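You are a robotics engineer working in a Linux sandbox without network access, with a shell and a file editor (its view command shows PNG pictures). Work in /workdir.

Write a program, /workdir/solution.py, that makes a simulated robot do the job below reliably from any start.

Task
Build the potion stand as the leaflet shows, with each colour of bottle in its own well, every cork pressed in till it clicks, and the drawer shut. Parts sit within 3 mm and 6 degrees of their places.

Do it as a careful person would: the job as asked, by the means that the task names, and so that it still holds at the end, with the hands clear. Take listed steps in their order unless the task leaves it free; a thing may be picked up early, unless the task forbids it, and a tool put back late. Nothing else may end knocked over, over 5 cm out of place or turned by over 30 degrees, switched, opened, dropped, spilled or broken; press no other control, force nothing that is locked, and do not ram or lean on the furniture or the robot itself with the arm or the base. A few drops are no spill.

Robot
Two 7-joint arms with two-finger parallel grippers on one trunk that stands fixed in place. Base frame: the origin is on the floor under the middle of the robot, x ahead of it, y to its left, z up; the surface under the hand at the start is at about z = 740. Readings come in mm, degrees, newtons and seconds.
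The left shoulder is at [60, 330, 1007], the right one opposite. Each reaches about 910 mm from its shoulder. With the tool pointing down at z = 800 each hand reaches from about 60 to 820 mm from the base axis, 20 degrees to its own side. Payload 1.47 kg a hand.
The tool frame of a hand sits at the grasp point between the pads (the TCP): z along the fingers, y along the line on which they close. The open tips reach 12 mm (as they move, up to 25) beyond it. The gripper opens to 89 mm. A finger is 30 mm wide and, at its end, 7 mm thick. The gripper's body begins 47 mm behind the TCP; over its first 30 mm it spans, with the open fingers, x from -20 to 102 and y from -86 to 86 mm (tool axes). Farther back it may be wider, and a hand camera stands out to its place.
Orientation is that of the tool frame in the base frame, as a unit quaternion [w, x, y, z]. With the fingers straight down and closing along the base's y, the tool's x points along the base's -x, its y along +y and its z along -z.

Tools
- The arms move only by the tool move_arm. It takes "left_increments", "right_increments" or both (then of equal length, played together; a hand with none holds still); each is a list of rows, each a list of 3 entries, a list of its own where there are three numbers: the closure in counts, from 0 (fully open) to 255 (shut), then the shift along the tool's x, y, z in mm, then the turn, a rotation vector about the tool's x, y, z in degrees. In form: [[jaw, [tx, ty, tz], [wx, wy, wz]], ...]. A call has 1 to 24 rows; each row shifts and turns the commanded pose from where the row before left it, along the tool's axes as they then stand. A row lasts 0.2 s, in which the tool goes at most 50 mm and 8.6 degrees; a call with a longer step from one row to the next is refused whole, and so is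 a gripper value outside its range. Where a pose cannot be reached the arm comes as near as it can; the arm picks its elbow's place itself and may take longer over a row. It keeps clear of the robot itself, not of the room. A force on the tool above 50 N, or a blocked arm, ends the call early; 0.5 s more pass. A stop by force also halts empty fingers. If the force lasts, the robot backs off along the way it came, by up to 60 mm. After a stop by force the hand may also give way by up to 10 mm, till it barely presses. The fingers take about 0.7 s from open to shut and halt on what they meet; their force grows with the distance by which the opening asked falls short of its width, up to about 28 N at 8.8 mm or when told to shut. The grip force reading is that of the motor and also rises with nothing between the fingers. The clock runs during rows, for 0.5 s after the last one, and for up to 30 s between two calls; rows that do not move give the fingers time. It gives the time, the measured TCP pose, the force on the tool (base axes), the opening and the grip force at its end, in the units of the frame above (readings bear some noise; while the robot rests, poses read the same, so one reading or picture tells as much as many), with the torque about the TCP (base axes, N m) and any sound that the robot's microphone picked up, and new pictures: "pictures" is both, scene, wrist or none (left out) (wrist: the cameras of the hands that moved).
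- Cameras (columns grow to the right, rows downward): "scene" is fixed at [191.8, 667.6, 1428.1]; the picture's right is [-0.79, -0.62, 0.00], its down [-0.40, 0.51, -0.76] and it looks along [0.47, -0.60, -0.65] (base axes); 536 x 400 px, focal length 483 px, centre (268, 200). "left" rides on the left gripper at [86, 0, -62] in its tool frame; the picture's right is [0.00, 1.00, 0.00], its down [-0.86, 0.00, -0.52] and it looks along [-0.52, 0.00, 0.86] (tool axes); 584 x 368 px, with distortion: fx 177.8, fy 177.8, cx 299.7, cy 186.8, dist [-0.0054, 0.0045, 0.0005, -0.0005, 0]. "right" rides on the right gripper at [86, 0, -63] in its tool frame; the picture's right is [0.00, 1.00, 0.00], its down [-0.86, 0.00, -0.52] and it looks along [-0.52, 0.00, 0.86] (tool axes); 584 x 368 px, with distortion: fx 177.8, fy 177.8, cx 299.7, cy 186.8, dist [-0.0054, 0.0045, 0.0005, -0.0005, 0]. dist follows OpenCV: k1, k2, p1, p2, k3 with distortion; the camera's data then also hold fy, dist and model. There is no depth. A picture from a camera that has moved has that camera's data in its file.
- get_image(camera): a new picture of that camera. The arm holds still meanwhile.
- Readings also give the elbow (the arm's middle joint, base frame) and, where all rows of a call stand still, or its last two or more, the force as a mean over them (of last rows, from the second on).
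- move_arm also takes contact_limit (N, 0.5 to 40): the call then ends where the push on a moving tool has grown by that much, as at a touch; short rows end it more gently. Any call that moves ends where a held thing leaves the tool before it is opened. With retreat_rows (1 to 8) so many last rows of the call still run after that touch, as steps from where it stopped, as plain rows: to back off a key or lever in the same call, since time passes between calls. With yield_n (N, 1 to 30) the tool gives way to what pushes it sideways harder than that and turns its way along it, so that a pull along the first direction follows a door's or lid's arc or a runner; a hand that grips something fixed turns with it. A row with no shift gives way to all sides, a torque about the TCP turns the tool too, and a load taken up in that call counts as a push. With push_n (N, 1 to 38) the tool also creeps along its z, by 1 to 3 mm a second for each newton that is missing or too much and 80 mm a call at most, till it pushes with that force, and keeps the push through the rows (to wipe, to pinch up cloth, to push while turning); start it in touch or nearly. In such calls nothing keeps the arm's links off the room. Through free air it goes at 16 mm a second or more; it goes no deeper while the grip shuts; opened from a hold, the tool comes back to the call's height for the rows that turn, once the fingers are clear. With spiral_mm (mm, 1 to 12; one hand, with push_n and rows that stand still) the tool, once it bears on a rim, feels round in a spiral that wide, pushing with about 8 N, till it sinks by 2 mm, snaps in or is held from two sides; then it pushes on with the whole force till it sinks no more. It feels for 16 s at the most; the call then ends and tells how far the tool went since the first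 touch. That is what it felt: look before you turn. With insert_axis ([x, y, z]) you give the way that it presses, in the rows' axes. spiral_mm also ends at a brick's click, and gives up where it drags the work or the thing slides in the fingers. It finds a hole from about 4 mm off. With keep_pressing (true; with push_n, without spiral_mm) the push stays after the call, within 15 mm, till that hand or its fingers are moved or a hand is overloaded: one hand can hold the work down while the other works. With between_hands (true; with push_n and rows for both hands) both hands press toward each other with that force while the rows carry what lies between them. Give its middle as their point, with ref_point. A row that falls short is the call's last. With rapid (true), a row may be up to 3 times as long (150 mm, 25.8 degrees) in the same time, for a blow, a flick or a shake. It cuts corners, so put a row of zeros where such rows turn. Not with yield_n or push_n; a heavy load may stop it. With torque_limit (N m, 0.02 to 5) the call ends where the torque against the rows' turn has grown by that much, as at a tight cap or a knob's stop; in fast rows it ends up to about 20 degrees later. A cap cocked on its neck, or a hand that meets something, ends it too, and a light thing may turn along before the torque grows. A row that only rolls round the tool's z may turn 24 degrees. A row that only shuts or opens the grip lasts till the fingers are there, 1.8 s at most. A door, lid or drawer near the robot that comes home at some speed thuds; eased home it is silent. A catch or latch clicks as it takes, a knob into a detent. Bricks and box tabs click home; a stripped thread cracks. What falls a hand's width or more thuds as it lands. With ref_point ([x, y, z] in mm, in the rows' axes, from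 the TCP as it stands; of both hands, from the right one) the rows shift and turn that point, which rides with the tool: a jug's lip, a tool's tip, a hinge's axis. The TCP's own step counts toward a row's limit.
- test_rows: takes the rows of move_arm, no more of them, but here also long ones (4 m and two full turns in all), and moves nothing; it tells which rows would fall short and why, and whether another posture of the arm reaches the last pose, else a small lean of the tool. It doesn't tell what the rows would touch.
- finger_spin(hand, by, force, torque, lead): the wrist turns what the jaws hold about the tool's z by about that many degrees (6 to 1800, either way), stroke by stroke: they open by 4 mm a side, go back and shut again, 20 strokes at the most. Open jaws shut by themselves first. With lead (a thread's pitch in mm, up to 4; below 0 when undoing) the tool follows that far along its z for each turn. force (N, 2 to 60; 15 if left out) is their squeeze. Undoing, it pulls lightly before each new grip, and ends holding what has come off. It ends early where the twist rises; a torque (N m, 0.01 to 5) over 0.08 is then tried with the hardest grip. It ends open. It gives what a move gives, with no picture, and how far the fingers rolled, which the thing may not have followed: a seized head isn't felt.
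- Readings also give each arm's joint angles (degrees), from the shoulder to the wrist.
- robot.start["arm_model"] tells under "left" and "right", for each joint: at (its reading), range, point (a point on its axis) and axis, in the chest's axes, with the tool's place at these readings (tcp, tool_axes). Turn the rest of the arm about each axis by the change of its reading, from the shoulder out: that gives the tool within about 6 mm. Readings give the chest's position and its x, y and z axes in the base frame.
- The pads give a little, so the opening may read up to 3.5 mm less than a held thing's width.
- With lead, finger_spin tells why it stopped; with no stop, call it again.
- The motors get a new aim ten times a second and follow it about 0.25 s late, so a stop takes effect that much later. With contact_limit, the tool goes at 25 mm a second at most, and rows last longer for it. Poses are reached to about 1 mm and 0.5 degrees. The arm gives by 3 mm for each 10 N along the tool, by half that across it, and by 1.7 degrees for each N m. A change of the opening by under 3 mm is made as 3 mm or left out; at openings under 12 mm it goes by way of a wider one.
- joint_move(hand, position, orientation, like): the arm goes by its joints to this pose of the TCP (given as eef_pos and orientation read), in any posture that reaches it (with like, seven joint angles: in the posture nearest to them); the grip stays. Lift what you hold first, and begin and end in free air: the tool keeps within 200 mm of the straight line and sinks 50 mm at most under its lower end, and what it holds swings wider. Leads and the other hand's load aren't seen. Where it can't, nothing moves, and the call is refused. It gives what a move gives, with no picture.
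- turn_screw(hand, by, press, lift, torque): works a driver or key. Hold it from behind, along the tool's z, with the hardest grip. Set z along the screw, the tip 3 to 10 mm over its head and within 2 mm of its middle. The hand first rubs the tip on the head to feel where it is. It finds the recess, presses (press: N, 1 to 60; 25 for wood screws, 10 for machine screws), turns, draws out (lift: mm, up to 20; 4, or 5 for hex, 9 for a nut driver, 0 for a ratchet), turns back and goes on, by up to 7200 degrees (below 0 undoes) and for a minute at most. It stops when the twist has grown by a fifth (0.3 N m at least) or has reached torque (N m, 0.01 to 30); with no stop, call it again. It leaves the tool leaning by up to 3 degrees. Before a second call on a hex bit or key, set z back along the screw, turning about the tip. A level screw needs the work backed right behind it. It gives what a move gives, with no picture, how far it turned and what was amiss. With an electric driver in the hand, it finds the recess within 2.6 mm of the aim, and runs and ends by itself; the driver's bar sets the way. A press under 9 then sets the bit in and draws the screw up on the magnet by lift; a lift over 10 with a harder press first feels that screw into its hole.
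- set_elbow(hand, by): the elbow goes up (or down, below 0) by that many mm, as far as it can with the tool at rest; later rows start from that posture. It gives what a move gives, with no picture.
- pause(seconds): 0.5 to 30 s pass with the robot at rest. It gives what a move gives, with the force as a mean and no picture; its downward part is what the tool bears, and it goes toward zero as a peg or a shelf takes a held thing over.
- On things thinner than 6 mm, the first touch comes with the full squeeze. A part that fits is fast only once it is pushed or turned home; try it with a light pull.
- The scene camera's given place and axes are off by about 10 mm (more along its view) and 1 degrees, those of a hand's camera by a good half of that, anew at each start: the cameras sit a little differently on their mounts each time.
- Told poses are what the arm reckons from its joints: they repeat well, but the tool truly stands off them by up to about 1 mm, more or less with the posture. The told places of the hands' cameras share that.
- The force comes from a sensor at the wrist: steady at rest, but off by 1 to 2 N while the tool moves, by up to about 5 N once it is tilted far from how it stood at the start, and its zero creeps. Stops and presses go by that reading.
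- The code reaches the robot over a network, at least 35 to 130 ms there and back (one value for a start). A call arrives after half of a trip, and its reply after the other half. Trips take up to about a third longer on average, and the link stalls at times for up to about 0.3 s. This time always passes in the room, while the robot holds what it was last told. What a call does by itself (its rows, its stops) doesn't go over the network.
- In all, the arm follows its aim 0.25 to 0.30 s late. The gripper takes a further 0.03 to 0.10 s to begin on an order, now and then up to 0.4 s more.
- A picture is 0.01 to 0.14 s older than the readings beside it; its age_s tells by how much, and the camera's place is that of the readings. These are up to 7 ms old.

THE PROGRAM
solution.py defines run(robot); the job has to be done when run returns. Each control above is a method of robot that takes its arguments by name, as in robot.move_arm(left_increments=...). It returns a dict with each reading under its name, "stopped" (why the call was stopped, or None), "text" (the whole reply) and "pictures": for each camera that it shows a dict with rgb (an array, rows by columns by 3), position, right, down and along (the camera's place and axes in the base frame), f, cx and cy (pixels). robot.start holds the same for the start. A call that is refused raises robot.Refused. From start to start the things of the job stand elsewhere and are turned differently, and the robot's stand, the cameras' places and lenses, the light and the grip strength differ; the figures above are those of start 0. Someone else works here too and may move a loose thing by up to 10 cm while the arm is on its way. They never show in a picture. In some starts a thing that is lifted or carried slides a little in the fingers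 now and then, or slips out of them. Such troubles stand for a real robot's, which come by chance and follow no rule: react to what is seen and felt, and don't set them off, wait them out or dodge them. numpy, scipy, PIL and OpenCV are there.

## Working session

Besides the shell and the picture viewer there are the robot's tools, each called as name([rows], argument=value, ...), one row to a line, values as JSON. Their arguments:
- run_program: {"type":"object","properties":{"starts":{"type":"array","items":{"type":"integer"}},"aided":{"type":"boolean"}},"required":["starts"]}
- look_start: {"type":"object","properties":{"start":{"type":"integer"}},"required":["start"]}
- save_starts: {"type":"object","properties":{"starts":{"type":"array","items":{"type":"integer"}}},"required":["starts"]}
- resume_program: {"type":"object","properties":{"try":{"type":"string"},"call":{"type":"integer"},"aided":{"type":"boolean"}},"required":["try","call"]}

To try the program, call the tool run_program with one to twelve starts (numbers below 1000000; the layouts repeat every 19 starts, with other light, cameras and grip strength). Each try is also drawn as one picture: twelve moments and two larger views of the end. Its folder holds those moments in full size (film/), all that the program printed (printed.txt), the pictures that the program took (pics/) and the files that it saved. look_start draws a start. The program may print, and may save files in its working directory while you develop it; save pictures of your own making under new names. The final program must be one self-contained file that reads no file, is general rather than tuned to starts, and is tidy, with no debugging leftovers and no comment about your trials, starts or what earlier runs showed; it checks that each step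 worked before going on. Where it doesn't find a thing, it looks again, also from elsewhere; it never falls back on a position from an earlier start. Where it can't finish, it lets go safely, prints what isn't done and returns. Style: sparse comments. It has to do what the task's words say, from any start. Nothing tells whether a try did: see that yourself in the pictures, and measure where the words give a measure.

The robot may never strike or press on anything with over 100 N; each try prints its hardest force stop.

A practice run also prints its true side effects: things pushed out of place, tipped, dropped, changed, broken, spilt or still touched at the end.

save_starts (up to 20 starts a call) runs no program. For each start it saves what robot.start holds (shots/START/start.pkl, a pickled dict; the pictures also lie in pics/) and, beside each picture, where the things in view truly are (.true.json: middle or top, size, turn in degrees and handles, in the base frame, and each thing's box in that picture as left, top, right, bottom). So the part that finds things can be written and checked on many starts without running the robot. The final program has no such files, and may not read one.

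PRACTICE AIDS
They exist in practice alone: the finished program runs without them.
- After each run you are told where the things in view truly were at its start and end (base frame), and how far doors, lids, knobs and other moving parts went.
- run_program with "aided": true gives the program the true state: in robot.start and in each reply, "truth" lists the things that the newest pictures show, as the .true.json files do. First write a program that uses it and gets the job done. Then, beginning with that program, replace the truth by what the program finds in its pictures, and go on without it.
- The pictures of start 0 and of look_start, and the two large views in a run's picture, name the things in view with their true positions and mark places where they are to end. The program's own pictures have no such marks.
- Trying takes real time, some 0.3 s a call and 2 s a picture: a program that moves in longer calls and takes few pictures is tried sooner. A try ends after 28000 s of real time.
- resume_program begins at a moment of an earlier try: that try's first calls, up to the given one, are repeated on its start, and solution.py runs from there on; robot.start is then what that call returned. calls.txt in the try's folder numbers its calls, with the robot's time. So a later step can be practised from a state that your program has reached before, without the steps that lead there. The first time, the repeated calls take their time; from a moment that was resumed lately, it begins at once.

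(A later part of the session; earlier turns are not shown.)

```bash
cd /workdir && sed -n 268,362p src/80_build.py; cat harness.py
```

```text
    def free_places(self, thing):
        """Poses in which a part can be set down on the mat, away from the rest; the nearest first."""
        porch = box((-150, 75), span(0, 95), (0, 50), self.base.pose)
        solids = joined(self.solids([thing]), porch)
        radius = np.ptp(corners(thing.shape.boxes), axis=0).max() / 2
        P = carry(self.board.pose, patch((-170, 60), span(0, 320), 20))
        room = point_gaps(P + 3 * UP, solids).min(1) - radius
        cost = np.linalg.norm(P - carry(self.base.pose, (-120, 0, 0)), axis=1) + np.linalg.norm(P - thing.pose[:3, 3], axis=1) / 2
        rest, places = resting(thing)[0], []
        if thing.shape is CORK and thing.pose[2, 2] < -0.7:
            rest = shift(z=13.5) @ spin("y", 125)
        turns = [spin("z", a) @ rest for a in range(0, 360, 360 if thing.shape is BOTTLE else 45)]
        for i in np.argsort(cost - 6 * np.minimum(room, 35)):
            if len(places) < 6 and all(np.linalg.norm(P[i] - poses[0][:3, 3]) > 70 for poses in places):
                poses = [moved(T, P[i] + 0.5 * UP) for T in turns]
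                poses = [T for T in poses if box_gap(placed(thing.shape.boxes, T), solids) > 5]
                places += [poses] * bool(poses)
        return places

    def detour(self, thing):
        """A transfer to a place from which the part can be seated; None if there is none."""
        obstacles = self.obstacles([thing])
        holds = list(dict.fromkeys((s.hand, s.grip) for s in islice(self.picks(thing, obstacles), 40)))
        for poses in self.free_places(thing) if holds else ():
            options = []
            for pose in poses:
                there = Transfer(holds, thing.shape, thing.pose, pose, 30 * UP, obstacles, obstacles)
                if there.pick:
                    options.append((there.cost + min(20, self.plan(thing, pose).cost), there))
            if options:
                return min(options, key=lambda o: o[0])[1]
        return None

    def takers(self, giver, hold, thing):
        """The grips by which the other hand can take a part out of this hold, each with its cost of seating it."""
        taker, (goal, way), options = self.other(giver), self.goal(thing), []
        for grip, twin in product(GRIPS[thing.shape], alike(thing.shape, np.eye(4))):
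            turned = Grip(twin @ grip.pose @ shift(z=tip_reach(grip.width)), grip.width, grip.cost, grip.seats)
            if box_gap(turned.swept(taker, 12), hold.swept(giver, 9)) > 5:
                puts = stances(taker, grip, thing.shape, goal, way, self.around_seat(thing), (9, 4)) if grip.seats else []
                options.append((min(best_stance(puts, 1)[0], 12 + grip.cost + 3 * grip.seats), turned))
        return sorted(options, key=lambda o: o[0])

    def picks(self, thing, obstacles):
        """Yields the stances in which a hand can take a loose part, the best first."""
        lying = bool(thing.shape is CORK and abs(thing.pose[2, 2]) < 0.7)
        options = [s for hand, grip in product(self.hands, GRIPS[thing.shape] + ASKEW * lying)
                   for s in stances(hand, grip, thing.shape, thing.pose, 26 * UP, obstacles, (16, 9, 5), (0, 1, 2.2))[:3]]
        return (s for s in sorted(options, key=lambda s: s.cost) if s.q is not None)

    def relay(self, thing):
        """The best way to pick a part up for handing it over, or None. The tips may touch what it lies on."""
        costs = [(2 * s.cost + s.hand.chain.strain(s.q).max() / 2 + cost, s)
                 for s in islice(self.picks(thing, placed(self.obstacles([thing]), shift(z=-1.6))), 12)
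                 for cost, _ in self.takers(s.hand, s.grip, thing)[:1]]
        return min(costs, key=lambda c: c[0], default=(0, None))[1]

    def shut_in(self):
        """Bottles and corks near the stand that no hand could take once it is built."""
        built = joined(*[placed(t.shape.boxes, self.base.pose @ t.seat) for t in self.parts if t.shape is not CORK])
        return [t for t in self.loose() if t.shape in ROUND and gap(t.pose, self.base.pose)[0] < 170
                and not any(self.picks(t, joined(self.obstacles(self.loose()), grown(built, 5))))]

    def in_the_way(self, thing):
        """Loose parts that lie on the way to a part's seat."""
        goal, way = self.goal(thing)
        path = joined(*[placed(thing.shape.boxes, moved(goal, way * t)) for t in (0, 0.5, 1)])
        return [t for t in self.loose() if t is not thing and box_gap(t.boxes(), path) < 4]

    # -------------------------------------------------------------- handling

    def approach(self, stance, pose, q):
        self.stance = stance
        self.make_room(stance.hand, stance.q)
        self.travel(stance.hand, pose, q)

    def pick(self, thing, stance):
        hand, believed = stance.hand, thing.pose
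        log("pick", thing.name, tell(stance))
        hand.open(stance.opening)
        self.approach(stance, stance.off, stance.q[1])
        self.confirm(thing, self.look(hand))
        self.grasp(thing, stance, thing.pose @ inv(believed), stance.obstacles)
        hand.go(moved(hand.aimed, stance.way), 6)

    def grasp(self, thing, stance, correction, obstacles):
        hand, grip, goal = stance.hand, stance.grip, correction @ stance.pose
        if box_gap(placed(hand.boxes(stance.opening, grip.width), goal), obstacles) < -0.5:
            raise Trouble(f"the {thing.name} lies otherwise than was thought")
        hand.go(goal @ shift(z=-32))
        if not hand.line(goal, contact_limit=6) and gap(hand.pose, goal)[0] > 4:
            hand.line(goal @ shift(z=-45))
            thing.lost = not self.holder(thing)
            raise Trouble(f"the fingers met something at the {thing.name}")


# ================= development harness (not part of the final program)
import pickle as _pk, json as _js, os as _os, time as _tm, copy as _cp, traceback as _tb
np.set_printoptions(precision=2, suppress=True, linewidth=170, legacy="1.25")
def _pack(r):
    if not isinstance(r, dict) or not r.get('pictures'): return r
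    return dict(r, pictures={k: dict(p, rgb=cv2.imencode('.png', p['rgb'])[1]) for k, p in r['pictures'].items()})
def _unpack(r):
    if not isinstance(r, dict) or not r.get('pictures'): return r
    return dict(r, pictures={k: dict(p, rgb=cv2.imdecode(p['rgb'], 1)) for k, p in r['pictures'].items()})
def _load(path):
    out = []
    with open(path + '/log.pkl', 'rb') as f:
        while True:
            try: out.append(_pk.load(f))
            except Exception: return out
class EndOfLog(BaseException): pass
class _Refused(Exception): pass
class Tape:
    """Replays a log up to a call, then goes on with the live robot, recording."""
    def __init__(s, robot=None, path=None, upto=None):
        s.robot, s.n, s.clock = robot, 0, 0
        s.Refused = robot.Refused if robot else _Refused
        s.old = _load(path) if path else []
        if upto is not None: s.old = s.old[:upto + 1]
        s.start = _unpack(s.old[0]) if s.old else robot.start
        s.f = open('log.pkl', 'wb') if robot else None
        s.put(_pack(s.start))
    def put(s, x):
        if s.f: _pk.dump(x, s.f); s.f.flush()
    def __getattr__(s, name):
        def call(**kw):
            s.n += 1
            if s.n < len(s.old):
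                nm, k0, r = s.old[s.n]
                if nm != name or k0.get('hand', k0.get('camera')) != kw.get('hand', kw.get('camera')): raise EndOfLog(f'call {s.n}: log has {nm}, program wants {name}')
                s.put((nm, k0, r)); r = _unpack(r)
            elif s.robot is None: raise EndOfLog(f'end of log at {s.n}')
            else:
                try: r = getattr(s.robot, name)(**kw)
                except s.Refused as e: r = str(e)
                s.put((name, kw, _pack(r)))
            if isinstance(r, str): raise s.Refused(r)
            s.clock = r.get('clock', s.clock)
            return r
        return call
import builtins as _bi
TAPE = None
def print(*a, **k):
    _bi.print(f'[{TAPE.n} {TAPE.clock:.0f}s]' if TAPE else '', *[round(float(x), 2) if isinstance(x, (float, np.floating)) else x for x in a], flush=True, **k)
_LOG = None
def log(*a):
    global _LOG
    f = lambda x: round(float(x), 2) if isinstance(x, (float, np.floating)) else x.round(1) if isinstance(x, np.ndarray) else x
    if TAPE and TAPE.robot:
        _LOG = _LOG or open('trace.txt', 'w')
        _bi.print(f'[{TAPE.n} {TAPE.clock:.0f}s]', *map(f, a), file=_LOG, flush=True)
    else: _bi.print(*map(f, a))
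def sound(hand):
    return [l for l in hand.text.splitlines() if not l.startswith(("left", "right", "chest", "clock", "stopped in row"))]
def tell(s):
    z = s.pose[:3, 2]
    return f"{s.hand.side[0]} tilt{np.degrees(np.arccos(min(1, -z[2]))):.0f} az{np.degrees(np.arctan2(z[1], z[0])):.0f} cam{s.pose[2, 0]:.1f} room{s.room:.1f} +{s.opening - s.grip.width:.0f}"
_run = run
def run(robot):
    global TAPE
    cfg = _js.load(open('/workdir/devcfg.json'))
    resumed = robot.start.get('clock', 0) > 0
    TAPE = Tape(robot, '/workdir/runs/' + cfg['try'] if resumed else None, cfg['call'] if resumed else None)
    if _os.path.exists('/workdir/hook.py'): exec(open('/workdir/hook.py').read(), globals())
    t = _tm.time()
    try: _run(TAPE)
    except BaseException: _bi.print(_tb.format_exc())
    print('real time', _tm.time() - t, 'cpu', _tm.process_time())
_views = []
_om, _ol = Builder.measure, World.look
def _look(s, h):
    v = _ol(s, h); _views.append(v); del _views[:-2]
    _snap(s, 'look', h.side, _state(s), [])
    return v
def _state(s): return [(t.name, None if t.pose is None else t.pose.copy(), t.lost, t.placed) for t in s.things]
def _snap(s, kind, name, pre, wob):
    if TAPE and TAPE.robot:
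        with open('states.pkl', 'ab') as f:
            _pk.dump(dict(kind=kind, n=TAPE.n, thing=name, pre=pre, post=_state(s), wob=wob, white=[h.white for h in s.hands],
                          hands=[(h.pose, h.q, h.opening, h.mount.x, h.load and h.load.name, h.width) for h in s.hands]), f)
def _measure(s, thing, *a, **k):
    pre = _state(s)
    try: return _om(s, thing, *a, **k)
    finally: _snap(s, 'measure', thing and thing.name, pre, [v.wobble.x for v in _views])
World.look, Builder.measure = _look, _measure
```

```bash
cd /workdir && cat src/50_hand.py src/60_world.py
```

```text
# ---------------------------------------------------------------- the hands

class Trouble(Exception):
    """A step didn't work; it may be tried again."""


class Hand:
    def __init__(self, robot, side):
        self.robot, self.side, self.chain = robot, side, Chain(robot.start, side)
        self.mount = Unknown([7, 7, 7, 0.7, 0.7, 0.7])
        self.jaw, self.load, self.grip, self.width, self.seats = 0, None, None, 0.0, True
        self.white, self.failures, self.clicks = None, [], 0
        self.read(robot.start)
        self.aimed, self.picture = self.pose, robot.start["pictures"][side]
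        self.camera = inv(self.pose) @ camera_pose(self.picture)
        x, y, z = self.chain.points[0]
        self.body = joined(box(span(x, 72), span(y, 72), (0, z + 70)), drum(150, (0, z + 150), shift(x, -y)),
                           box((-300, 30), span(0, 80), (0, z + 800)))

    def read(self, reply):
        w, x, y, z = reply[self.side + "_orientation"]
        self.pose = frame(reply[self.side + "_eef_pos"], Rotation.from_quat([x, y, z, w]).as_matrix())
        self.q = np.array(reply[self.side + "_joint angles"], float)
        self.force = np.array(reply[self.side + "_wrist_force"], float)
        self.opening = reply[self.side + "_opening"]
        self.stopped = reply["stopped"]
        self.clicks += any(line.startswith("heard") and ("snap" in line or "click" in line)
                           for line in reply["text"].splitlines())
        self.text = reply["text"]  # DEV
        if self.load:
            self.load.pose = self.pose @ self.grip
            if self.opening < max(self.width - 4.5, 0.3 * self.width):
                self.slipped()

    def slipped(self):
        """The fingers have given: when they come to rest, they tell if they still hold the part."""
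        thing = self.let_go()
        self.call("pause", seconds=1)
        self.aimed, thing.lost = self.pose, self.opening < 0.9
        if thing.lost:
            raise Trouble(f"the {thing.name} slipped out of the {self.side} hand")
        self.take(thing, False)
        raise Trouble(f"the {thing.name} turned in the {self.side} hand")

    def call(self, tool, **arguments):
        try:
            self.read(getattr(self.robot, tool)(**arguments))
        except self.robot.Refused as refusal:
            raise Trouble(f"{tool} was refused: {refusal}") from None

    def take(self, thing, seats):
        self.load, self.grip, self.width, self.seats = thing, inv(self.pose) @ thing.pose, self.opening, seats

    def let_go(self):
        thing, self.load = self.load, None
        return thing

    def rows(self, steps, **options):
        rows = [[self.jaw, s[:3].tolist(), s[3:].tolist()] for s in steps]
        self.call("move_arm", **{self.side + "_increments": rows}, **options)

    def line(self, goal, pace=30.0, **options):
        """Straight to a pose; False if something stopped the hand."""
        start = self.aimed
        distance, angle = gap(start, goal)
        n = int(max(distance / pace, angle / 7)) + 1
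        poses = [blend(start, goal, i / n) for i in range(n + 1)]
        steps = [untwist(inv(a) @ b) for a, b in zip(poses, poses[1:])]
        for i in range(0, n, 24):
            self.aimed = poses[min(n, i + 24)]
            self.rows(steps[i:i + 24], **options)
            if self.stopped:
                way = goal[:3, 3] - start[:3, 3]
                self.aimed = blend(start, goal, (self.pose[:3, 3] - start[:3, 3]) @ way / (way @ way + 1e-9))
                break
        self.aimed = blend(self.aimed, self.pose, 1 if max(gap(self.aimed, self.pose)) > 4 else 0.2)
        return not self.stopped

    def go(self, goal, pace=30.0, **options):
        if not self.line(goal, pace, **options) or max(gap(self.pose, goal)) > 5:
            raise Trouble(f"the {self.side} hand didn't get to its place ({self.stopped or 'out of reach'})")

    def swing(self, goal, q, halvings=2):
        """By the joints; where the arm finds no way, by halves, and the shortest of them straight."""
        x, y, z, w = Rotation.from_matrix(goal[:3, :3]).as_quat().tolist()
        try:
            self.read(self.robot.joint_move(hand=self.side, position=goal[:3, 3].tolist(), orientation=[w, x, y, z],
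                                            like=q.tolist()))
        except self.robot.Refused:
            log("REFUSED", self.side, halvings, self.q, q)
            if halvings and np.abs(q - self.q).max() > 12:
                middle = (self.q + q) / 2
                self.swing(self.chain.forward(middle)[0][0], middle, halvings - 1)
                self.swing(goal, q, halvings - 1)
            else:
                self.go(goal)
            return
        self.aimed = self.pose if self.stopped else goal
        if self.stopped:
            raise Trouble(f"the {self.side} arm was stopped on its way ({self.stopped})")

    def press(self, way, most):
        """Pushes ever harder along a way, giving to the sides, till a step after a click; then draws back."""
        R, sunk, idle, clicks = self.aimed[:3, :3], np.zeros(3), self.force, self.clicks
        push, aside = 0.0, np.zeros(3)
        for _ in range(20):
            clicked, step = self.clicks > clicks, way * np.clip((most - push) / 2, 0.6, 3.5) + np.clip(0.2 * aside, -1, 1)
            self.rows([np.r_[step @ R, 0, 0, 0]])
            push, sunk = (idle - self.force) @ way, sunk + step
            aside = self.force - idle + push * way
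            log("press", self.pose[:3, 3] - self.aimed[:3, 3], self.force, self.clicks - clicks)
            if clicked or self.stopped or push > most - 0.5:
                break
        if not self.stopped:
            self.rows([np.r_[-sunk @ R / 8, 0, 0, 0]] * 8)
        self.aimed = self.pose

    def pinches(self, boxes):
        """Whether both pads bear on these solids."""
        pad = patch(span(0, 14), (tip_reach(self.width) - 40, tip_reach(self.width) - 1), 2)[:, (0, 2, 1)]
        inward = np.array([0, max(0.0, self.width / 2 - 1.8), 0])
        return all(point_gaps(carry(self.pose, pad + k * inward), boxes).min() < 0 for k in (-1, 1))

    def open(self, opening):
        jaw = int(np.clip(round((88.9 - opening) / 0.3505), 0, 255)) if opening else 255
        if jaw != self.jaw:
            self.jaw = jaw
            self.rows([np.zeros(6)])

    def boxes(self, opening=None, narrowest=None):
        return joined(finger_boxes(self.opening if opening is None else opening, narrowest), grown(WRIST, 3))

    def loaded(self, *poses):
        """The hand with its load; at the given poses also with the load slid down in the fingers."""
        holds = [self.grip] + [inv(T) @ shift(z=-25) @ T @ self.grip for T in poses] if self.load else []
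        return joined(self.boxes(), *[placed(self.load.shape.boxes, hold) for hold in holds])

    def links(self, q):
        """Centres and radii of balls that cover the arm, for rows of joint angles."""
        _, P, axes = self.chain.forward(q)
        balls = [(P[:, 0] + (P[:, 2] - P[:, 0]) * t, 75) for t in (0.4, 0.7, 1)]
        balls += [(P[:, 3] + (P[:, 4] - P[:, 3]) * t, 85 - 25 * t) for t in np.linspace(0, 1, 6)]
        balls += [(P[:, 4] + axes[:, 5] * k, 55) for k in (-45, 45)]
        return np.stack([c for c, _ in balls], 1), np.array([r for _, r in balls])

    def solid(self, q=None):
        """The whole arm as boxes in the base frame."""
        centres, radii = self.links(self.q if q is None else q)
        balls = [box(*[span(v, 0.8 * r) for v in c]) for c, r in zip(centres[0], radii)]
        return joined(placed(self.boxes(), self.pose if q is None else self.chain.forward(q)[0][0]), *balls)

    def own_blockers(self, pose):
        return placed(joined(grown(finger_boxes(self.opening), 1.2), PALM), pose)


# ---------------------------------------------------------------- the work place, and moving about in it

UP = np.array([0.0, 0.0, 1.0])
LIFTS = ((0, 0, 0), (0, 0, 50), (0, 0, 110), (-70, 0, 60), (-40, 0, 180), (-110, 0, 250))


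def moved(T, by):
    return frame(by) @ T


def patch(x, y, step, z=0.0):
    """A level grid of points."""
    lines = [np.linspace(a, b, int((b - a) / step) + 1) for a, b in (x, y)]
    return np.stack(np.meshgrid(*lines, [z], indexing="ij"), -1).reshape(-1, 3)


class Thing:
    """A part; its seat is its pose in the finished stand, where it mates with its hosts over some depth."""

    def __init__(self, name, shape, tint=None, seat=np.eye(4), hosts=(), depth=0.0):
        self.name, self.shape, self.tint = name, shape, tint
        self.seat, self.hosts, self.depth = seat, hosts, depth
        self.pose, self.lost, self.placed, self.done = None, True, False, False
        self.tries = self.moves = 0

    def boxes(self):
        return placed(self.shape.boxes, self.pose)


class World:
    def __init__(self, robot):
        self.robot = robot
        self.left, self.right = self.hands = Hand(robot, "left"), Hand(robot, "right")
        self.board = Thing("board", BOARD)
        self.things = [self.board]

    def other(self, hand):
        return self.right if hand is self.left else self.left

    def height(self, p):
        """The height of the mat or the table under a point."""
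        x, y, _ = carry(inv(self.board.pose), p)
        (x0, x1), (y0, y1) = MAT_SPAN
        return self.board.pose[2, 3] - (0 if x0 < x < x1 and y0 < y < y1 else MAT_THICKNESS)

    def headroom(self):
        """How high something may stand that isn't known of."""
        return max([32] + [np.ptp(corners(t.shape.boxes)[:, 2]) for t in self.things if t.lost and t.pose is not None])

    def solids(self, ignore=()):
        return joined(*[t.boxes() for t in self.things if not t.lost and t not in ignore])

    def obstacles(self, ignore=()):
        ground = joined(box(*MAT_SPAN, (-50, 0)), box(span(0, 1500), span(0, 1500), (-300, -MAT_THICKNESS)))
        return joined(self.solids(ignore), placed(ground, self.board.pose))

    @staticmethod
    def clearance(hand, q, boxes, obstacles, poses=None):
        """The least gap between obstacles and an arm that carries these boxes through rows of joint angles."""
        poses = hand.chain.forward(q)[0] if poses is None else poses
        (centres, radii), obstacles = hand.links(q), joined(obstacles, hand.body)
        arm = (point_gaps(centres[:, 4:].reshape(-1, 3), obstacles).min(1).reshape(len(centres), -1) - radii[4:]).min()
        return min(arm - 8, box_gap(joined(*[placed(boxes, T) for T in poses]), obstacles))

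    @staticmethod
    def straight(hand, q, start, goal, boxes, obstacles, margin):
        """The joint angles at the end of a straight move, or None if it is blocked or out of reach."""
        distance, angle = gap(start, goal)
        poses = np.array([blend(start, goal, t) for t in np.linspace(0, 1, int(max(distance / 12, angle / 5)) + 2)])
        Q, ok = hand.chain.solve(poses, np.tile(q, (len(poses), 1)), margin=4)
        smooth = ok.all() and np.abs(np.diff(Q, axis=0)).max() < 14 and hand.chain.strain(Q).max() < 6
        return Q[-1] if smooth and World.clearance(hand, Q, boxes, obstacles, poses) >= margin else None

    @staticmethod
    def swings(hand, q0, q1):
        """A move by the joints, cut into short legs: on a long one the arm picks its own way."""
        Q = np.linspace(q0, q1, int(np.abs(q1 - q0).max() / 50) + 2)[1:]
        return list(zip(hand.chain.forward(Q)[0], Q))

    def roam(self, hand, ends, boxes, obstacles):
        """Joint angles from one end to the other, through two random trees; None if these don't meet."""
        rng = np.random.default_rng(len(hand.failures))
        rooms = np.array([self.clearance(hand, q, boxes, obstacles) - 1 for q in ends])

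        def reach(a, b):
            for Q in np.linspace(a, b, 3 * int(np.abs(b - a).max() / 7 + 1) + 1)[1:].reshape(-1, 3, 7):
                wanted = min(18, (rooms + 0.5 * np.abs(Q[:, None] - ends).max(2).min(0)).min())
                if self.clearance(hand, Q, boxes, obstacles) < wanted:
                    break
                a = Q[-1]
            return a

        trees = [[[q]] for q in ends]
        for k in range(300):
            target = ends[0] + rng.random() * (ends[1] - ends[0]) + rng.normal(size=7) * (30, 25, 12, 20, 35, 35, 40)
            target = np.clip(target, hand.chain.low + 12, hand.chain.high - 12)
            for tree in trees[::1 if k % 2 else -1]:
                branch = min(tree, key=lambda b: np.linalg.norm(b[-1] - target))
                target = reach(branch[-1], target)
                tree.append(branch + [target])
            rest, path = trees[0][-1] + trees[1][-1][::-1], [ends[0]]
            if np.allclose(trees[0][-1][-1], trees[1][-1][-1]):
                while len(rest) > 1:
                    rest = rest[next((i for i in range(len(rest) - 1, 1, -1) if np.allclose(reach(rest[0], rest[i]), rest[i])), 1):]
                    path.append(rest[0])
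                return path
        return None

    def route(self, hand, goal, q, roaming=True):
        """Legs to a pose, or None; straight ones have no joint angles."""
        firm, boxes = hand.loaded(), hand.loaded(hand.pose, goal)
        obstacles = joined(self.obstacles([hand.load]), grown(self.other(hand).solid(), 4))
        ends = [(hand.pose, hand.q), (goal, q)]
        margins = [min(4, self.clearance(hand, at, firm, obstacles, [T]) - 0.5) for T, at in ends]
        if margins[1] < -4:
            return None
        if gap(hand.pose, goal)[0] < 150 and np.abs(q - hand.q).max() < 30:
            if self.straight(hand, hand.q, hand.pose, goal, boxes, obstacles, min(margins)) is not None:
                return [(goal, None)]

        @cache
        def raised(end, lift):
            (T, at), carried = ends[end], boxes if lift[0] else firm
            return self.straight(hand, at, T, moved(T, lift), carried, obstacles, margins[end]) if any(lift) else at

        def legs(a, path, b):
            middle = [leg for p, r in zip(path, path[1:]) for leg in self.swings(hand, p, r)][:-1]
            return [(moved(hand.pose, a), None)] * any(a) + middle + [(moved(goal, b), path[-1])] + [(goal, None)] * any(b)

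        wary = joined(obstacles, box(span(0, 900), span(0, 900), (-50, self.headroom()), self.board.pose))
        for a, b in sorted(product(LIFTS, LIFTS), key=lambda p: np.abs(p).sum()):
            p, r = raised(0, a), raised(1, b)
            if p is not None and r is not None:
                if self.clearance(hand, np.linspace(p, r, int(np.abs(r - p).max() / 3) + 2), boxes, wary) >= 18:
                    return legs(a, [p, r], b)
        a, b = (LIFTS[bool(self.clearance(hand, at, boxes, wary) < 20 and raised(end, LIFTS[1]) is not None)]
                for end, (_, at) in enumerate(ends))
        stops = np.array([raised(0, a), raised(1, b)])
        path = roaming and self.roam(hand, stops, boxes, wary if self.clearance(hand, stops, boxes, wary) > 4 else obstacles)
        log("roam", hand.side, roaming, path and len(path))
        return legs(a, path, b) if path else None

    def travel(self, hand, goal, q, may_park=True):
        legs = self.route(hand, goal, q, not may_park)
        for movers in ([self.other(hand)], [hand, self.other(hand)]) if may_park else ():
            if legs is None:
                self.park(*movers)
                legs = self.route(hand, goal, q)
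        if legs is None:
            raise Trouble(f"no clear way for the {hand.side} hand")
        for pose, at in legs:
            hand.go(pose) if at is None else hand.swing(pose, at)
        if at is not None:
            hand.call("pause", seconds=0.5)

    def make_room(self, hand, q):
        """Parks the other arm if it is near this one at any of these rows of joint angles."""
        other = self.other(hand)
        if self.clearance(hand, np.array(q), hand.loaded(), other.solid()) < 12:
            self.park(other)

    def park(self, *hands):
        """Takes hands to their own sides, out of each other's way, if there is a way."""
        for hand in hands:
            x, y, z = hand.chain.points[0]
            place = shift(x + 170, y * 1.7, z + 80)
            options = [(place @ aim(a), q) for a in range(0, 360, 45) for q in hand.chain.postures(place @ aim(a))[:1]]
            if gap(hand.pose, place)[0] > 10:
                pose, q = min(options, key=lambda o: hand.chain.strain(o[1]) + np.abs(o[1] - hand.q).max() / 200)
                with suppress(Trouble):
                    self.travel(hand, pose, q, may_park=False)

    def lens(self, hand, pose, other_q=None):
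        blockers = joined(hand.own_blockers(pose), self.other(hand).solid(other_q))
        return Lens(hand.picture, pose @ hand.camera, hand.mount, blockers)

    def look(self, hand):
        picture = self.robot.get_image(camera=hand.side)["pictures"][hand.side]
        view = View(picture, hand.mount, joined(hand.own_blockers(hand.pose), grown(self.other(hand).solid(), 1)))
        P = carry(self.board.pose, patch((-190, 110), span(0, 350), 20))
        u, v = np.rint(view.project(P[view.shows(P + UP, self.solids())])).astype(int).T
        if hand.white is None or len(u) > 150:
            hand.white = np.median(view.image[v, u] if len(u) > 20 else view.image.reshape(-1, 3), 0)
        view.white = hand.white
        return view

    def reachable(self, hand, pose, margin=20.0, obstacles=None):
        """Joint angles for an empty hand at a pose, clear of everything; else None."""
        obstacles = self.obstacles() if obstacles is None else obstacles
        if box_gap(placed(hand.boxes(), pose), obstacles) >= margin:
            for q in hand.chain.postures(pose)[:3]:
                if hand.chain.strain(q) < 4 and self.clearance(hand, q, hand.boxes(), obstacles) >= margin:
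                    return q
        return None

    @staticmethod
    def viewpoints(hand, point, obstacles, margin):
        """Poses within reach from which a hand's camera has a point in the free part of its picture."""
        poses = [frame(point) @ aim(heading, slope) @ spin("z", roll) @ shift(z=-distance) @ spin("y", aside)
                 @ frame(-hand.camera[:3, 3]) for heading, slope, roll, distance, aside in
                 product(range(0, 360, 24), (35, 55, 72), (0, 90, 180, 270), (140, 185, 250), (0, 22))]
        return [T for T in poses if 280 < np.linalg.norm(carry(T, (0, 0, -279)) - hand.chain.points[0]) < 690
                and T[2, 2] < -0.2 and box_gap(placed(hand.boxes(), T), obstacles, margin) >= margin]

    def survey(self, points, times=2.0):
        """Yields views from above till each of these points on the table has been seen well enough."""
        low, high = points.min(0), points.max(0)
        places = patch((low[0] - 40, high[0]), (low[1], high[1]), 75, self.board.pose[2, 3])
        options, lowest = [], max(150, self.headroom() + 48)
        for hand, p, height, swung in product(self.hands, places, (lowest, lowest + 65), (-60, 0, 60)):
            x, y, _ = p - hand.chain.points[0]
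            pose = frame(p + height * UP) @ aim(np.degrees(np.arctan2(y, x)) + swung, -8)
            across = -p[1] * np.sign(hand.chain.points[0, 1])
            if 280 < np.hypot(x, y) < 720 and across < 110 and box_gap(placed(hand.boxes(), pose), self.solids()) > 20:
                lens = Lens(hand.picture, pose @ hand.camera, hand.mount, hand.own_blockers(pose))
                eye = lens.pose[:3, 3]
                near = np.clip((400 - np.linalg.norm(points - eye, axis=1)) / 160, 0, 1)
                near[near > 0] *= lens.shows(points[near > 0] + 8 * UP, self.solids(), 12)
                options.append((hand, pose, eye, near))
        need, hand = np.full(len(points), times), None

        def gain(option):
            return np.minimum(option[3], need).mean() * (1 if option[0] is hand else 0.6)

        while options and need.mean() > 0.03 * times:
            options.sort(key=gain)
            if gain(options[-1]) < 0.012:
                break
            mover, pose, eye, near = options.pop()
            q = self.reachable(mover, pose)
            if q is not None:
                if hand not in (None, mover):
                    self.park(hand)
                hand = mover
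                with suppress(Trouble):
                    self.travel(hand, pose, q)
                    need = np.maximum(need - near, 0)
                    options = [o for o in options if np.linalg.norm(o[2] - eye) > 70]
                    yield self.look(hand)
```

run_program(starts=[19,21,23,25,26,27,29,52])

```text
start 19: the program ran to its end; ended at 1200 s after 802 calls; force stops 0; side effects: shelf kit cork0 is still touched; picture: runs/027_start19/film.png
truly, at the start (base frame, mm): potion stand base middle [675.0, 23.0, 757.0], turned -87.0 degrees; stepped side middle [698.0, 159.0, 830.0], turned 3.0 degrees; stepped side middle [711.0, -110.0, 830.0], turned 3.0 degrees; three-well shelf middle [542.0, -244.0, 760.0], turned -87.0 degrees; two-well shelf middle [617.0, -240.0, 760.0], turned -87.0 degrees; potions sign middle [767.0, -228.0, 766.0], turned -87.0 degrees; herb drawer middle [520.0, -57.0, 762.0], turned 59.0 degrees; potion bottle middle [580.0, 221.0, 769.0], turned 6.0 degrees; potion bottle middle [767.0, 275.0, 769.0], turned -134.0 degrees; potion bottle middle [639.0, 241.0, 769.0], turned -83.0 degrees; potion bottle middle [428.0, 313.0, 751.0], turned 98.0 degrees; potion bottle middle [500.0, 190.0, 769.0], turned 74.0 degrees; cork middle [738.0, 208.0, 753.0], turned 105.0 degrees; cork middle [611.0, 398.0, 747.0], turned 108.0 degrees; cork middle [700.0, 394.0, 748.0], turned 38.0 degrees; cork middle [467.0, 356.0, 753.0], turned -101.0 degrees
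truly, at the end (base frame, mm): potion stand base middle [676.0, 23.0, 757.0], turned -87.0 degrees; stepped side middle [673.0, 85.0, 836.0], turned 3.0 degrees; stepped side middle [679.0, -39.0, 836.0], turned 3.0 degrees; three-well shelf middle [649.0, 21.0, 799.0], turned -87.0 degrees; two-well shelf middle [690.0, 24.0, 839.0], turned -87.0 degrees; potions sign middle [719.0, 25.0, 917.0], turned -87.0 degrees; herb drawer middle [642.0, 21.0, 776.0], turned -87.0 degrees; potion bottle middle [647.0, 57.0, 821.0], turned 48.0 degrees; potion bottle middle [649.0, 21.0, 821.0], turned -132.0 degrees; potion bottle middle [651.0, -15.0, 821.0], turned -82.0 degrees; potion bottle middle [689.0, 44.0, 861.0], turned -154.0 degrees; potion bottle middle [691.0, 4.0, 861.0], turned 3.0 degrees; cork middle [244.0, 561.0, 1069.0], turned -89.0 degrees; cork middle [647.0, 57.0, 847.0], turned -14.0 degrees; cork middle [649.0, 21.0, 847.0], turned -162.0 degrees; cork middle [691.0, 4.0, 887.0], turned -164.0 degrees
[793 1171s] the cork of the blue bottle has shifted too far in the fingers
[793 1171s] no place to set the cork of the blue bottle down
[793 1171s] no place to set the cork of the blue bottle down
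[793 1171s] no place to set the cork of the blue bottle down
[793 1171s] no place to set the cork of the blue bottle down
[793 1171s] no place to set the cork of the blue bottle down
[793 1171s] no place to set the cork of the blue bottle down
[793 1171s] no place to set the cork of the blue bottle down
[793 1171s] no place to set the cork of the blue bottle down
[793 1171s] no place to set the cork of the blue bottle down
[793 1171s] no place to set the cork of the blue bottle down
[793 1171s] no place to set the cork of the blue bottle down
[793 1171s] no place to set the cork of the blue bottle down
[793 1171s] no place to set the cork of the blue bottle down
[793 1171s] no place to set the cork of the blue bottle down
[802 1200s] not done: ['cork of the blue bottle']
[802 1200s] real time 1600.38 cpu 155.82

start 21: the program ran to its end; ended at 1209 s after 837 calls; force stops 0; side effects: none; picture: runs/027_start21/film.png
truly, at the start (base frame, mm): potion stand base middle [480.0, -121.0, 757.0], turned -89.0 degrees; stepped side middle [506.0, 15.0, 830.0], turned 1.0 degrees; stepped side middle [513.0, -255.0, 830.0], turned 1.0 degrees; three-well shelf middle [341.0, -384.0, 760.0], turned -89.0 degrees; two-well shelf middle [416.0, -382.0, 760.0], turned -89.0 degrees; potions sign middle [566.0, -374.0, 766.0], turned -89.0 degrees; herb drawer middle [491.0, -375.0, 762.0], turned -89.0 degrees; potion bottle middle [397.0, 12.0, 769.0], turned 151.0 degrees; potion bottle middle [283.0, 161.0, 769.0], turned -64.0 degrees; potion bottle middle [247.0, 22.0, 751.0], turned -91.0 degrees; potion bottle middle [312.0, 267.0, 763.0], turned 169.0 degrees; potion bottle middle [284.0, 220.0, 769.0], turned -146.0 degrees; cork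 middle [413.0, 223.0, 753.0], turned -11.0 degrees; cork middle [501.0, 169.0, 753.0], turned 61.0 degrees; cork middle [366.0, 117.0, 753.0], turned -151.0 degrees; cork middle [589.0, 141.0, 753.0], turned 46.0 degrees
truly, at the end (base frame, mm): potion stand base middle [481.0, -120.0, 757.0], turned -89.0 degrees; stepped side middle [480.0, -58.0, 836.0], turned 1.0 degrees; stepped side middle [483.0, -182.0, 836.0], turned 1.0 degrees; three-well shelf middle [454.0, -120.0, 799.0], turned -89.0 degrees; two-well shelf middle [496.0, -119.0, 839.0], turned -89.0 degrees; potions sign middle [524.0, -119.0, 917.0], turned -89.0 degrees; herb drawer middle [447.0, -121.0, 776.0], turned -89.0 degrees; potion bottle middle [453.0, -84.0, 821.0], turned 153.0 degrees; potion bottle middle [454.0, -120.0, 821.0], turned -108.0 degrees; potion bottle middle [247.0, 22.0, 751.0], turned -91.0 degrees; potion bottle middle [496.0, -99.0, 861.0], turned 88.0 degrees; potion bottle middle [497.0, -139.0, 861.0], turned 142.0 degrees; cork middle [413.0, 225.0, 753.0], turned 79.0 degrees; cork middle [496.0, -99.0, 887.0], turned 165.0 degrees; cork middle [497.0, -139.0, 887.0], turned -178.0 degrees; cork middle [453.0, -84.0, 847.0], turned 165.0 degrees
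[380 537s] the pink bottle isn't where it was
[541 776s] no grip for the blue bottle
[555 798s] no grip for the blue bottle
[567 818s] no grip for the blue bottle
[579 837s] no grip for the blue bottle
[837 1209s] not done: ['blue bottle', 'cork of the blue bottle']
[837 1209s] real time 1476.5 cpu 180.95

start 23: the program ran to its end; ended at 1293 s after 914 calls; force stops 0; side effects: none; picture: runs/027_start23/film.png
truly, at the start (base frame, mm): potion stand base middle [632.0, 23.0, 757.0], turned -90.0 degrees; stepped side middle [662.0, 158.0, 830.0], turned 0.0 degrees; stepped side middle [663.0, -112.0, 830.0], turned 0.0 degrees; three-well shelf middle [488.0, -237.0, 760.0], turned -90.0 degrees; two-well shelf middle [563.0, -237.0, 760.0], turned -90.0 degrees; potions sign middle [713.0, -232.0, 766.0], turned -90.0 degrees; herb drawer middle [638.0, -232.0, 762.0], turned -90.0 degrees; potion bottle middle [438.0, 344.0, 769.0], turned -179.0 degrees; potion bottle middle [720.0, 216.0, 769.0], turned -12.0 degrees; potion bottle middle [570.0, 416.0, 751.0], turned 176.0 degrees; potion bottle middle [449.0, 186.0, 769.0], turned -175.0 degrees; potion bottle middle [557.0, 145.0, 769.0], turned 36.0 degrees; cork middle [505.0, 357.0, 753.0], turned -61.0 degrees; cork middle [438.0, 147.0, 753.0], turned -66.0 degrees; cork middle [700.0, 404.0, 747.0], turned 59.0 degrees; cork middle [492.0, 237.0, 753.0], turned -17.0 degrees
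truly, at the end (base frame, mm): potion stand base middle [635.0, 22.0, 757.0], turned -90.0 degrees; stepped side middle [635.0, 84.0, 836.0], turned 0.0 degrees; stepped side middle [635.0, -40.0, 836.0], turned 0.0 degrees; three-well shelf middle [607.0, 22.0, 799.0], turned -90.0 degrees; two-well shelf middle [649.0, 22.0, 839.0], turned -90.0 degrees; potions sign middle [678.0, 23.0, 917.0], turned -90.0 degrees; herb drawer middle [601.0, 22.0, 776.0], turned -90.0 degrees; potion bottle middle [608.0, 58.0, 821.0], turned 37.0 degrees; potion bottle middle [608.0, 22.0, 821.0], turned 29.0 degrees; potion bottle middle [608.0, -13.0, 821.0], turned 108.0 degrees; potion bottle middle [650.0, 42.0, 861.0], turned -31.0 degrees; potion bottle middle [650.0, 2.0, 861.0], turned 40.0 degrees; cork middle [650.0, 2.0, 887.0], turned -165.0 degrees; cork middle [608.0, 22.0, 847.0], turned 167.0 degrees; cork middle [608.0, -13.0, 847.0], turned 106.0 degrees; cork middle [650.0, 42.0, 887.0], turned 167.0 degrees
[691 976s] the cork of the green bottle isn't where it was
[914 1293s] not done: []
[914 1293s] real time 1670.12 cpu 172.37

start 25: the program ran to its end; ended at 1256 s after 879 calls; force stops 0; side effects: none; picture: runs/027_start25/film.png
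truly, at the start (base frame, mm): potion stand base middle [611.0, -65.0, 757.0], turned -91.0 degrees; stepped side middle [643.0, 70.0, 830.0], turned -1.0 degrees; stepped side middle [639.0, -200.0, 830.0], turned -1.0 degrees; three-well shelf middle [462.0, -323.0, 760.0], turned -91.0 degrees; two-well shelf middle [537.0, -324.0, 760.0], turned -91.0 degrees; potions sign middle [687.0, -321.0, 766.0], turned -91.0 degrees; herb drawer middle [433.0, -61.0, 762.0], turned 127.0 degrees; potion bottle middle [563.0, 325.0, 752.0], turned 1.0 degrees; potion bottle middle [691.0, 108.0, 769.0], turned 143.0 degrees; potion bottle middle [745.0, 179.0, 769.0], turned 17.0 degrees; potion bottle middle [546.0, 186.0, 769.0], turned 16.0 degrees; potion bottle middle [675.0, 284.0, 769.0], turned 76.0 degrees; cork middle [541.0, 58.0, 753.0], turned -156.0 degrees; cork middle [432.0, 50.0, 753.0], turned 15.0 degrees; cork middle [398.0, 295.0, 747.0], turned -160.0 degrees; cork middle [608.0, 274.0, 753.0], turned -37.0 degrees
truly, at the end (base frame, mm): potion stand base middle [613.0, -64.0, 757.0], turned -91.0 degrees; stepped side middle [614.0, -2.0, 836.0], turned -1.0 degrees; stepped side middle [612.0, -126.0, 836.0], turned -1.0 degrees; three-well shelf middle [585.0, -64.0, 799.0], turned -91.0 degrees; two-well shelf middle [627.0, -64.0, 839.0], turned -91.0 degrees; potions sign middle [655.0, -65.0, 917.0], turned -91.0 degrees; herb drawer middle [579.0, -64.0, 776.0], turned -91.0 degrees; potion bottle middle [587.0, -27.0, 821.0], turned -34.0 degrees; potion bottle middle [586.0, -63.0, 821.0], turned -180.0 degrees; potion bottle middle [585.0, -100.0, 821.0], turned 75.0 degrees; potion bottle middle [628.0, -44.0, 861.0], turned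 98.0 degrees; potion bottle middle [628.0, -84.0, 861.0], turned 38.0 degrees; cork middle [585.0, -100.0, 847.0], turned 163.0 degrees; cork middle [586.0, -63.0, 847.0], turned 173.0 degrees; cork middle [587.0, -27.0, 847.0], turned 43.0 degrees; cork middle [628.0, -44.0, 887.0], turned -171.0 degrees
[879 1256s] not done: []
[879 1256s] real time 1649.73 cpu 192.72

start 26: the program ran to its end; ended at 1512 s after 1017 calls; force stops 0; side effects: none; picture: runs/027_start26/film.png
truly, at the start (base frame, mm): potion stand base middle [664.0, -57.0, 757.0], turned -91.0 degrees; stepped side middle [697.0, 77.0, 830.0], turned -1.0 degrees; stepped side middle [690.0, -193.0, 830.0], turned -1.0 degrees; three-well shelf middle [512.0, -313.0, 760.0], turned -91.0 degrees; two-well shelf middle [587.0, -315.0, 760.0], turned -91.0 degrees; potions sign middle [737.0, -314.0, 766.0], turned -91.0 degrees; herb drawer middle [662.0, -312.0, 762.0], turned -91.0 degrees; potion bottle middle [622.0, 156.0, 769.0], turned 142.0 degrees; potion bottle middle [793.0, 270.0, 769.0], turned -11.0 degrees; potion bottle middle [526.0, 128.0, 769.0], turned -114.0 degrees; potion bottle middle [519.0, 332.0, 751.0], turned -4.0 degrees; potion bottle middle [734.0, 278.0, 769.0], turned -57.0 degrees; cork middle [433.0, 231.0, 747.0], turned 154.0 degrees; cork middle [753.0, 43.0, 753.0], turned -28.0 degrees; cork middle [606.0, 79.0, 753.0], turned -146.0 degrees; cork middle [742.0, 141.0, 753.0], turned -2.0 degrees
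truly, at the end (base frame, mm): potion stand base middle [665.0, -56.0, 757.0], turned -92.0 degrees; stepped side middle [667.0, 6.0, 836.0], turned -2.0 degrees; stepped side middle [664.0, -118.0, 836.0], turned -2.0 degrees; three-well shelf middle [638.0, -55.0, 799.0], turned -92.0 degrees; two-well shelf middle [680.0, -57.0, 839.0], turned -92.0 degrees; potions sign middle [708.0, -57.0, 917.0], turned -92.0 degrees; herb drawer middle [631.0, -56.0, 776.0], turned -92.0 degrees; potion bottle middle [640.0, -19.0, 821.0], turned 176.0 degrees; potion bottle middle [639.0, -55.0, 821.0], turned -33.0 degrees; potion bottle middle [637.0, -91.0, 821.0], turned -134.0 degrees; potion bottle middle [681.0, -36.0, 861.0], turned -89.0 degrees; potion bottle middle [680.0, -77.0, 861.0], turned -21.0 degrees; cork middle [681.0, -36.0, 887.0], turned 158.0 degrees; cork middle [637.0, -91.0, 847.0], turned -105.0 degrees; cork middle [640.0, -19.0, 847.0], turned 134.0 degrees; cork middle [639.0, -55.0, 847.0], turned 166.0 degrees
[538 794s] the cork of the yellow bottle isn't where it was
[786 1156s] the cork of the green bottle lies otherwise than was thought
[1017 1512s] not done: []
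[1017 1512s] real time 1865.23 cpu 204.61

start 27: the program ran to its end; ended at 1347 s after 895 calls; force stops 0; side effects: none; picture: runs/027_start27/film.png
truly, at the start (base frame, mm): potion stand base middle [440.0, -63.0, 757.0], turned -89.0 degrees; stepped side middle [468.0, 72.0, 830.0], turned 1.0 degrees; stepped side middle [472.0, -198.0, 830.0], turned 1.0 degrees; three-well shelf middle [299.0, -325.0, 760.0], turned -89.0 degrees; two-well shelf middle [374.0, -324.0, 760.0], turned -89.0 degrees; potions sign middle [524.0, -317.0, 766.0], turned -89.0 degrees; herb drawer middle [308.0, -152.0, 762.0], turned 84.0 degrees; potion bottle middle [291.0, 129.0, 769.0], turned 177.0 degrees; potion bottle middle [477.0, 198.0, 769.0], turned 114.0 degrees; potion bottle middle [242.0, 137.0, 769.0], turned 68.0 degrees; cork middle [372.0, 48.0, 753.0], turned -95.0 degrees; cork middle [406.0, 226.0, 753.0], turned 163.0 degrees; cork middle [528.0, 260.0, 753.0], turned -41.0 degrees; cork middle [485.0, 275.0, 753.0], turned -89.0 degrees; cork middle [354.0, 15.0, 753.0], turned 117.0 degrees; potion stand leaflet middle [659.0, -60.0, 879.0], turned -89.0 degrees
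truly, at the end (base frame, mm): potion stand base middle [443.0, -63.0, 757.0], turned -89.0 degrees; stepped side middle [442.0, 0.0, 836.0], turned 1.0 degrees; stepped side middle [444.0, -124.0, 836.0], turned 1.0 degrees; three-well shelf middle [415.0, -62.0, 799.0], turned -89.0 degrees; two-well shelf middle [457.0, -62.0, 839.0], turned -89.0 degrees; potions sign middle [485.0, -62.0, 917.0], turned -89.0 degrees; herb drawer middle [408.0, -62.0, 776.0], turned -89.0 degrees; potion bottle middle [415.0, -26.0, 821.0], turned 17.0 degrees; potion bottle middle [415.0, -63.0, 821.0], turned -125.0 degrees; potion bottle middle [416.0, -98.0, 821.0], turned 68.0 degrees; potion bottle middle [457.0, -42.0, 861.0], turned -74.0 degrees; potion bottle middle [458.0, -82.0, 861.0], turned -4.0 degrees; cork middle [415.0, -63.0, 847.0], turned -146.0 degrees; cork middle [458.0, -82.0, 887.0], turned 163.0 degrees; cork middle [415.0, -26.0, 847.0], turned 13.0 degrees; cork middle [457.0, -42.0, 887.0], turned -149.0 degrees
[738 1107s] the cork of the red bottle isn't where it was
[895 1347s] not done: []
[895 1347s] real time 1711.67 cpu 194.19

start 29: the program ran to its end; ended at 1076 s after 755 calls; force stops 0; side effects: none; picture: runs/027_start29/film.png
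truly, at the start (base frame, mm): potion stand base middle [556.0, 30.0, 757.0], turned -89.0 degrees; stepped side middle [583.0, 165.0, 830.0], turned 1.0 degrees; stepped side middle [588.0, -105.0, 830.0], turned 1.0 degrees; three-well shelf middle [416.0, -233.0, 760.0], turned -89.0 degrees; two-well shelf middle [491.0, -232.0, 760.0], turned -89.0 degrees; potions sign middle [641.0, -224.0, 766.0], turned -89.0 degrees; herb drawer middle [566.0, -225.0, 762.0], turned -89.0 degrees; potion bottle middle [587.0, 372.0, 769.0], turned -11.0 degrees; potion bottle middle [645.0, 271.0, 769.0], turned 101.0 degrees; potion bottle middle [317.0, 255.0, 751.0], turned 92.0 degrees; potion bottle middle [573.0, 206.0, 769.0], turned -154.0 degrees; potion bottle middle [677.0, 312.0, 769.0], turned 167.0 degrees; cork middle [351.0, 295.0, 753.0], turned -83.0 degrees; cork middle [444.0, 176.0, 753.0], turned 26.0 degrees; cork middle [539.0, 373.0, 753.0], turned -73.0 degrees; cork middle [608.0, 314.0, 753.0], turned -48.0 degrees
truly, at the end (base frame, mm): potion stand base middle [557.0, 29.0, 757.0], turned -89.0 degrees; stepped side middle [556.0, 91.0, 836.0], turned 1.0 degrees; stepped side middle [558.0, -33.0, 836.0], turned 1.0 degrees; three-well shelf middle [530.0, 28.0, 799.0], turned -89.0 degrees; two-well shelf middle [572.0, 29.0, 839.0], turned -89.0 degrees; potions sign middle [600.0, 30.0, 917.0], turned -89.0 degrees; herb drawer middle [523.0, 29.0, 776.0], turned -89.0 degrees; potion bottle middle [529.0, 64.0, 821.0], turned -91.0 degrees; potion bottle middle [530.0, 28.0, 821.0], turned 127.0 degrees; potion bottle middle [317.0, 255.0, 751.0], turned 92.0 degrees; potion bottle middle [572.0, 49.0, 861.0], turned -74.0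 degrees; potion bottle middle [572.0, 9.0, 861.0], turned -112.0 degrees; cork middle [530.0, 28.0, 847.0], turned -143.0 degrees; cork middle [572.0, 49.0, 887.0], turned -173.0 degrees; cork middle [572.0, 9.0, 887.0], turned -146.0 degrees; cork middle [529.0, 64.0, 847.0], turned -147.0 degrees
[514 746s] no grip for the blue bottle
[525 764s] no grip for the blue bottle
[531 772s] no grip for the blue bottle
[537 781s] no grip for the blue bottle
[755 1076s] not done: ['blue bottle', 'cork of the blue bottle']
[755 1076s] real time 1440.97 cpu 174.87

start 52: the program ran to its end; ended at 1305 s after 919 calls; force stops 0; side effects: none; picture: runs/027_start52/film.png
truly, at the start (base frame, mm): potion stand base middle [601.0, 87.0, 757.0], turned -88.0 degrees; stepped side middle [627.0, 223.0, 830.0], turned 2.0 degrees; stepped side middle [635.0, -47.0, 830.0], turned 2.0 degrees; three-well shelf middle [464.0, -177.0, 760.0], turned -88.0 degrees; two-well shelf middle [539.0, -175.0, 760.0], turned -88.0 degrees; potions sign middle [689.0, -165.0, 766.0], turned -88.0 degrees; herb drawer middle [774.0, -177.0, 762.0], turned -14.0 degrees; potion bottle middle [527.0, 211.0, 769.0], turned -136.0 degrees; potion bottle middle [367.0, 356.0, 751.0], turned -85.0 degrees; potion bottle middle [665.0, 389.0, 769.0], turned -106.0 degrees; potion bottle middle [604.0, 340.0, 769.0], turned 59.0 degrees; potion bottle middle [691.0, 283.0, 769.0], turned 78.0 degrees; cork middle [464.0, 414.0, 753.0], turned -12.0 degrees; cork middle [672.0, 345.0, 753.0], turned -151.0 degrees; cork middle [556.0, 421.0, 753.0], turned 10.0 degrees; cork middle [640.0, 247.0, 753.0], turned 8.0 degrees
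truly, at the end (base frame, mm): potion stand base middle [603.0, 86.0, 757.0], turned -88.0 degrees; stepped side middle [601.0, 148.0, 836.0], turned 2.0 degrees; stepped side middle [605.0, 24.0, 836.0], turned 2.0 degrees; three-well shelf middle [576.0, 85.0, 799.0], turned -88.0 degrees; two-well shelf middle [617.0, 87.0, 839.0], turned -88.0 degrees; potions sign middle [646.0, 88.0, 917.0], turned -88.0 degrees; herb drawer middle [569.0, 85.0, 776.0], turned -88.0 degrees; potion bottle middle [575.0, 121.0, 821.0], turned -73.0 degrees; potion bottle middle [576.0, 85.0, 821.0], turned 69.0 degrees; potion bottle middle [577.0, 49.0, 821.0], turned -24.0 degrees; potion bottle middle [617.0, 107.0, 861.0], turned 18.0 degrees; potion bottle middle [619.0, 67.0, 861.0], turned 143.0 degrees; cork middle [575.0, 121.0, 847.0], turned 132.0 degrees; cork middle [576.0, 85.0, 847.0], turned -145.0 degrees; cork middle [577.0, 49.0, 847.0], turned -142.0 degrees; cork middle [619.0, 67.0, 887.0], turned -143.0 degrees
[919 1304s] not done: []
[919 1304s] real time 1701.19 cpu 199.03
```

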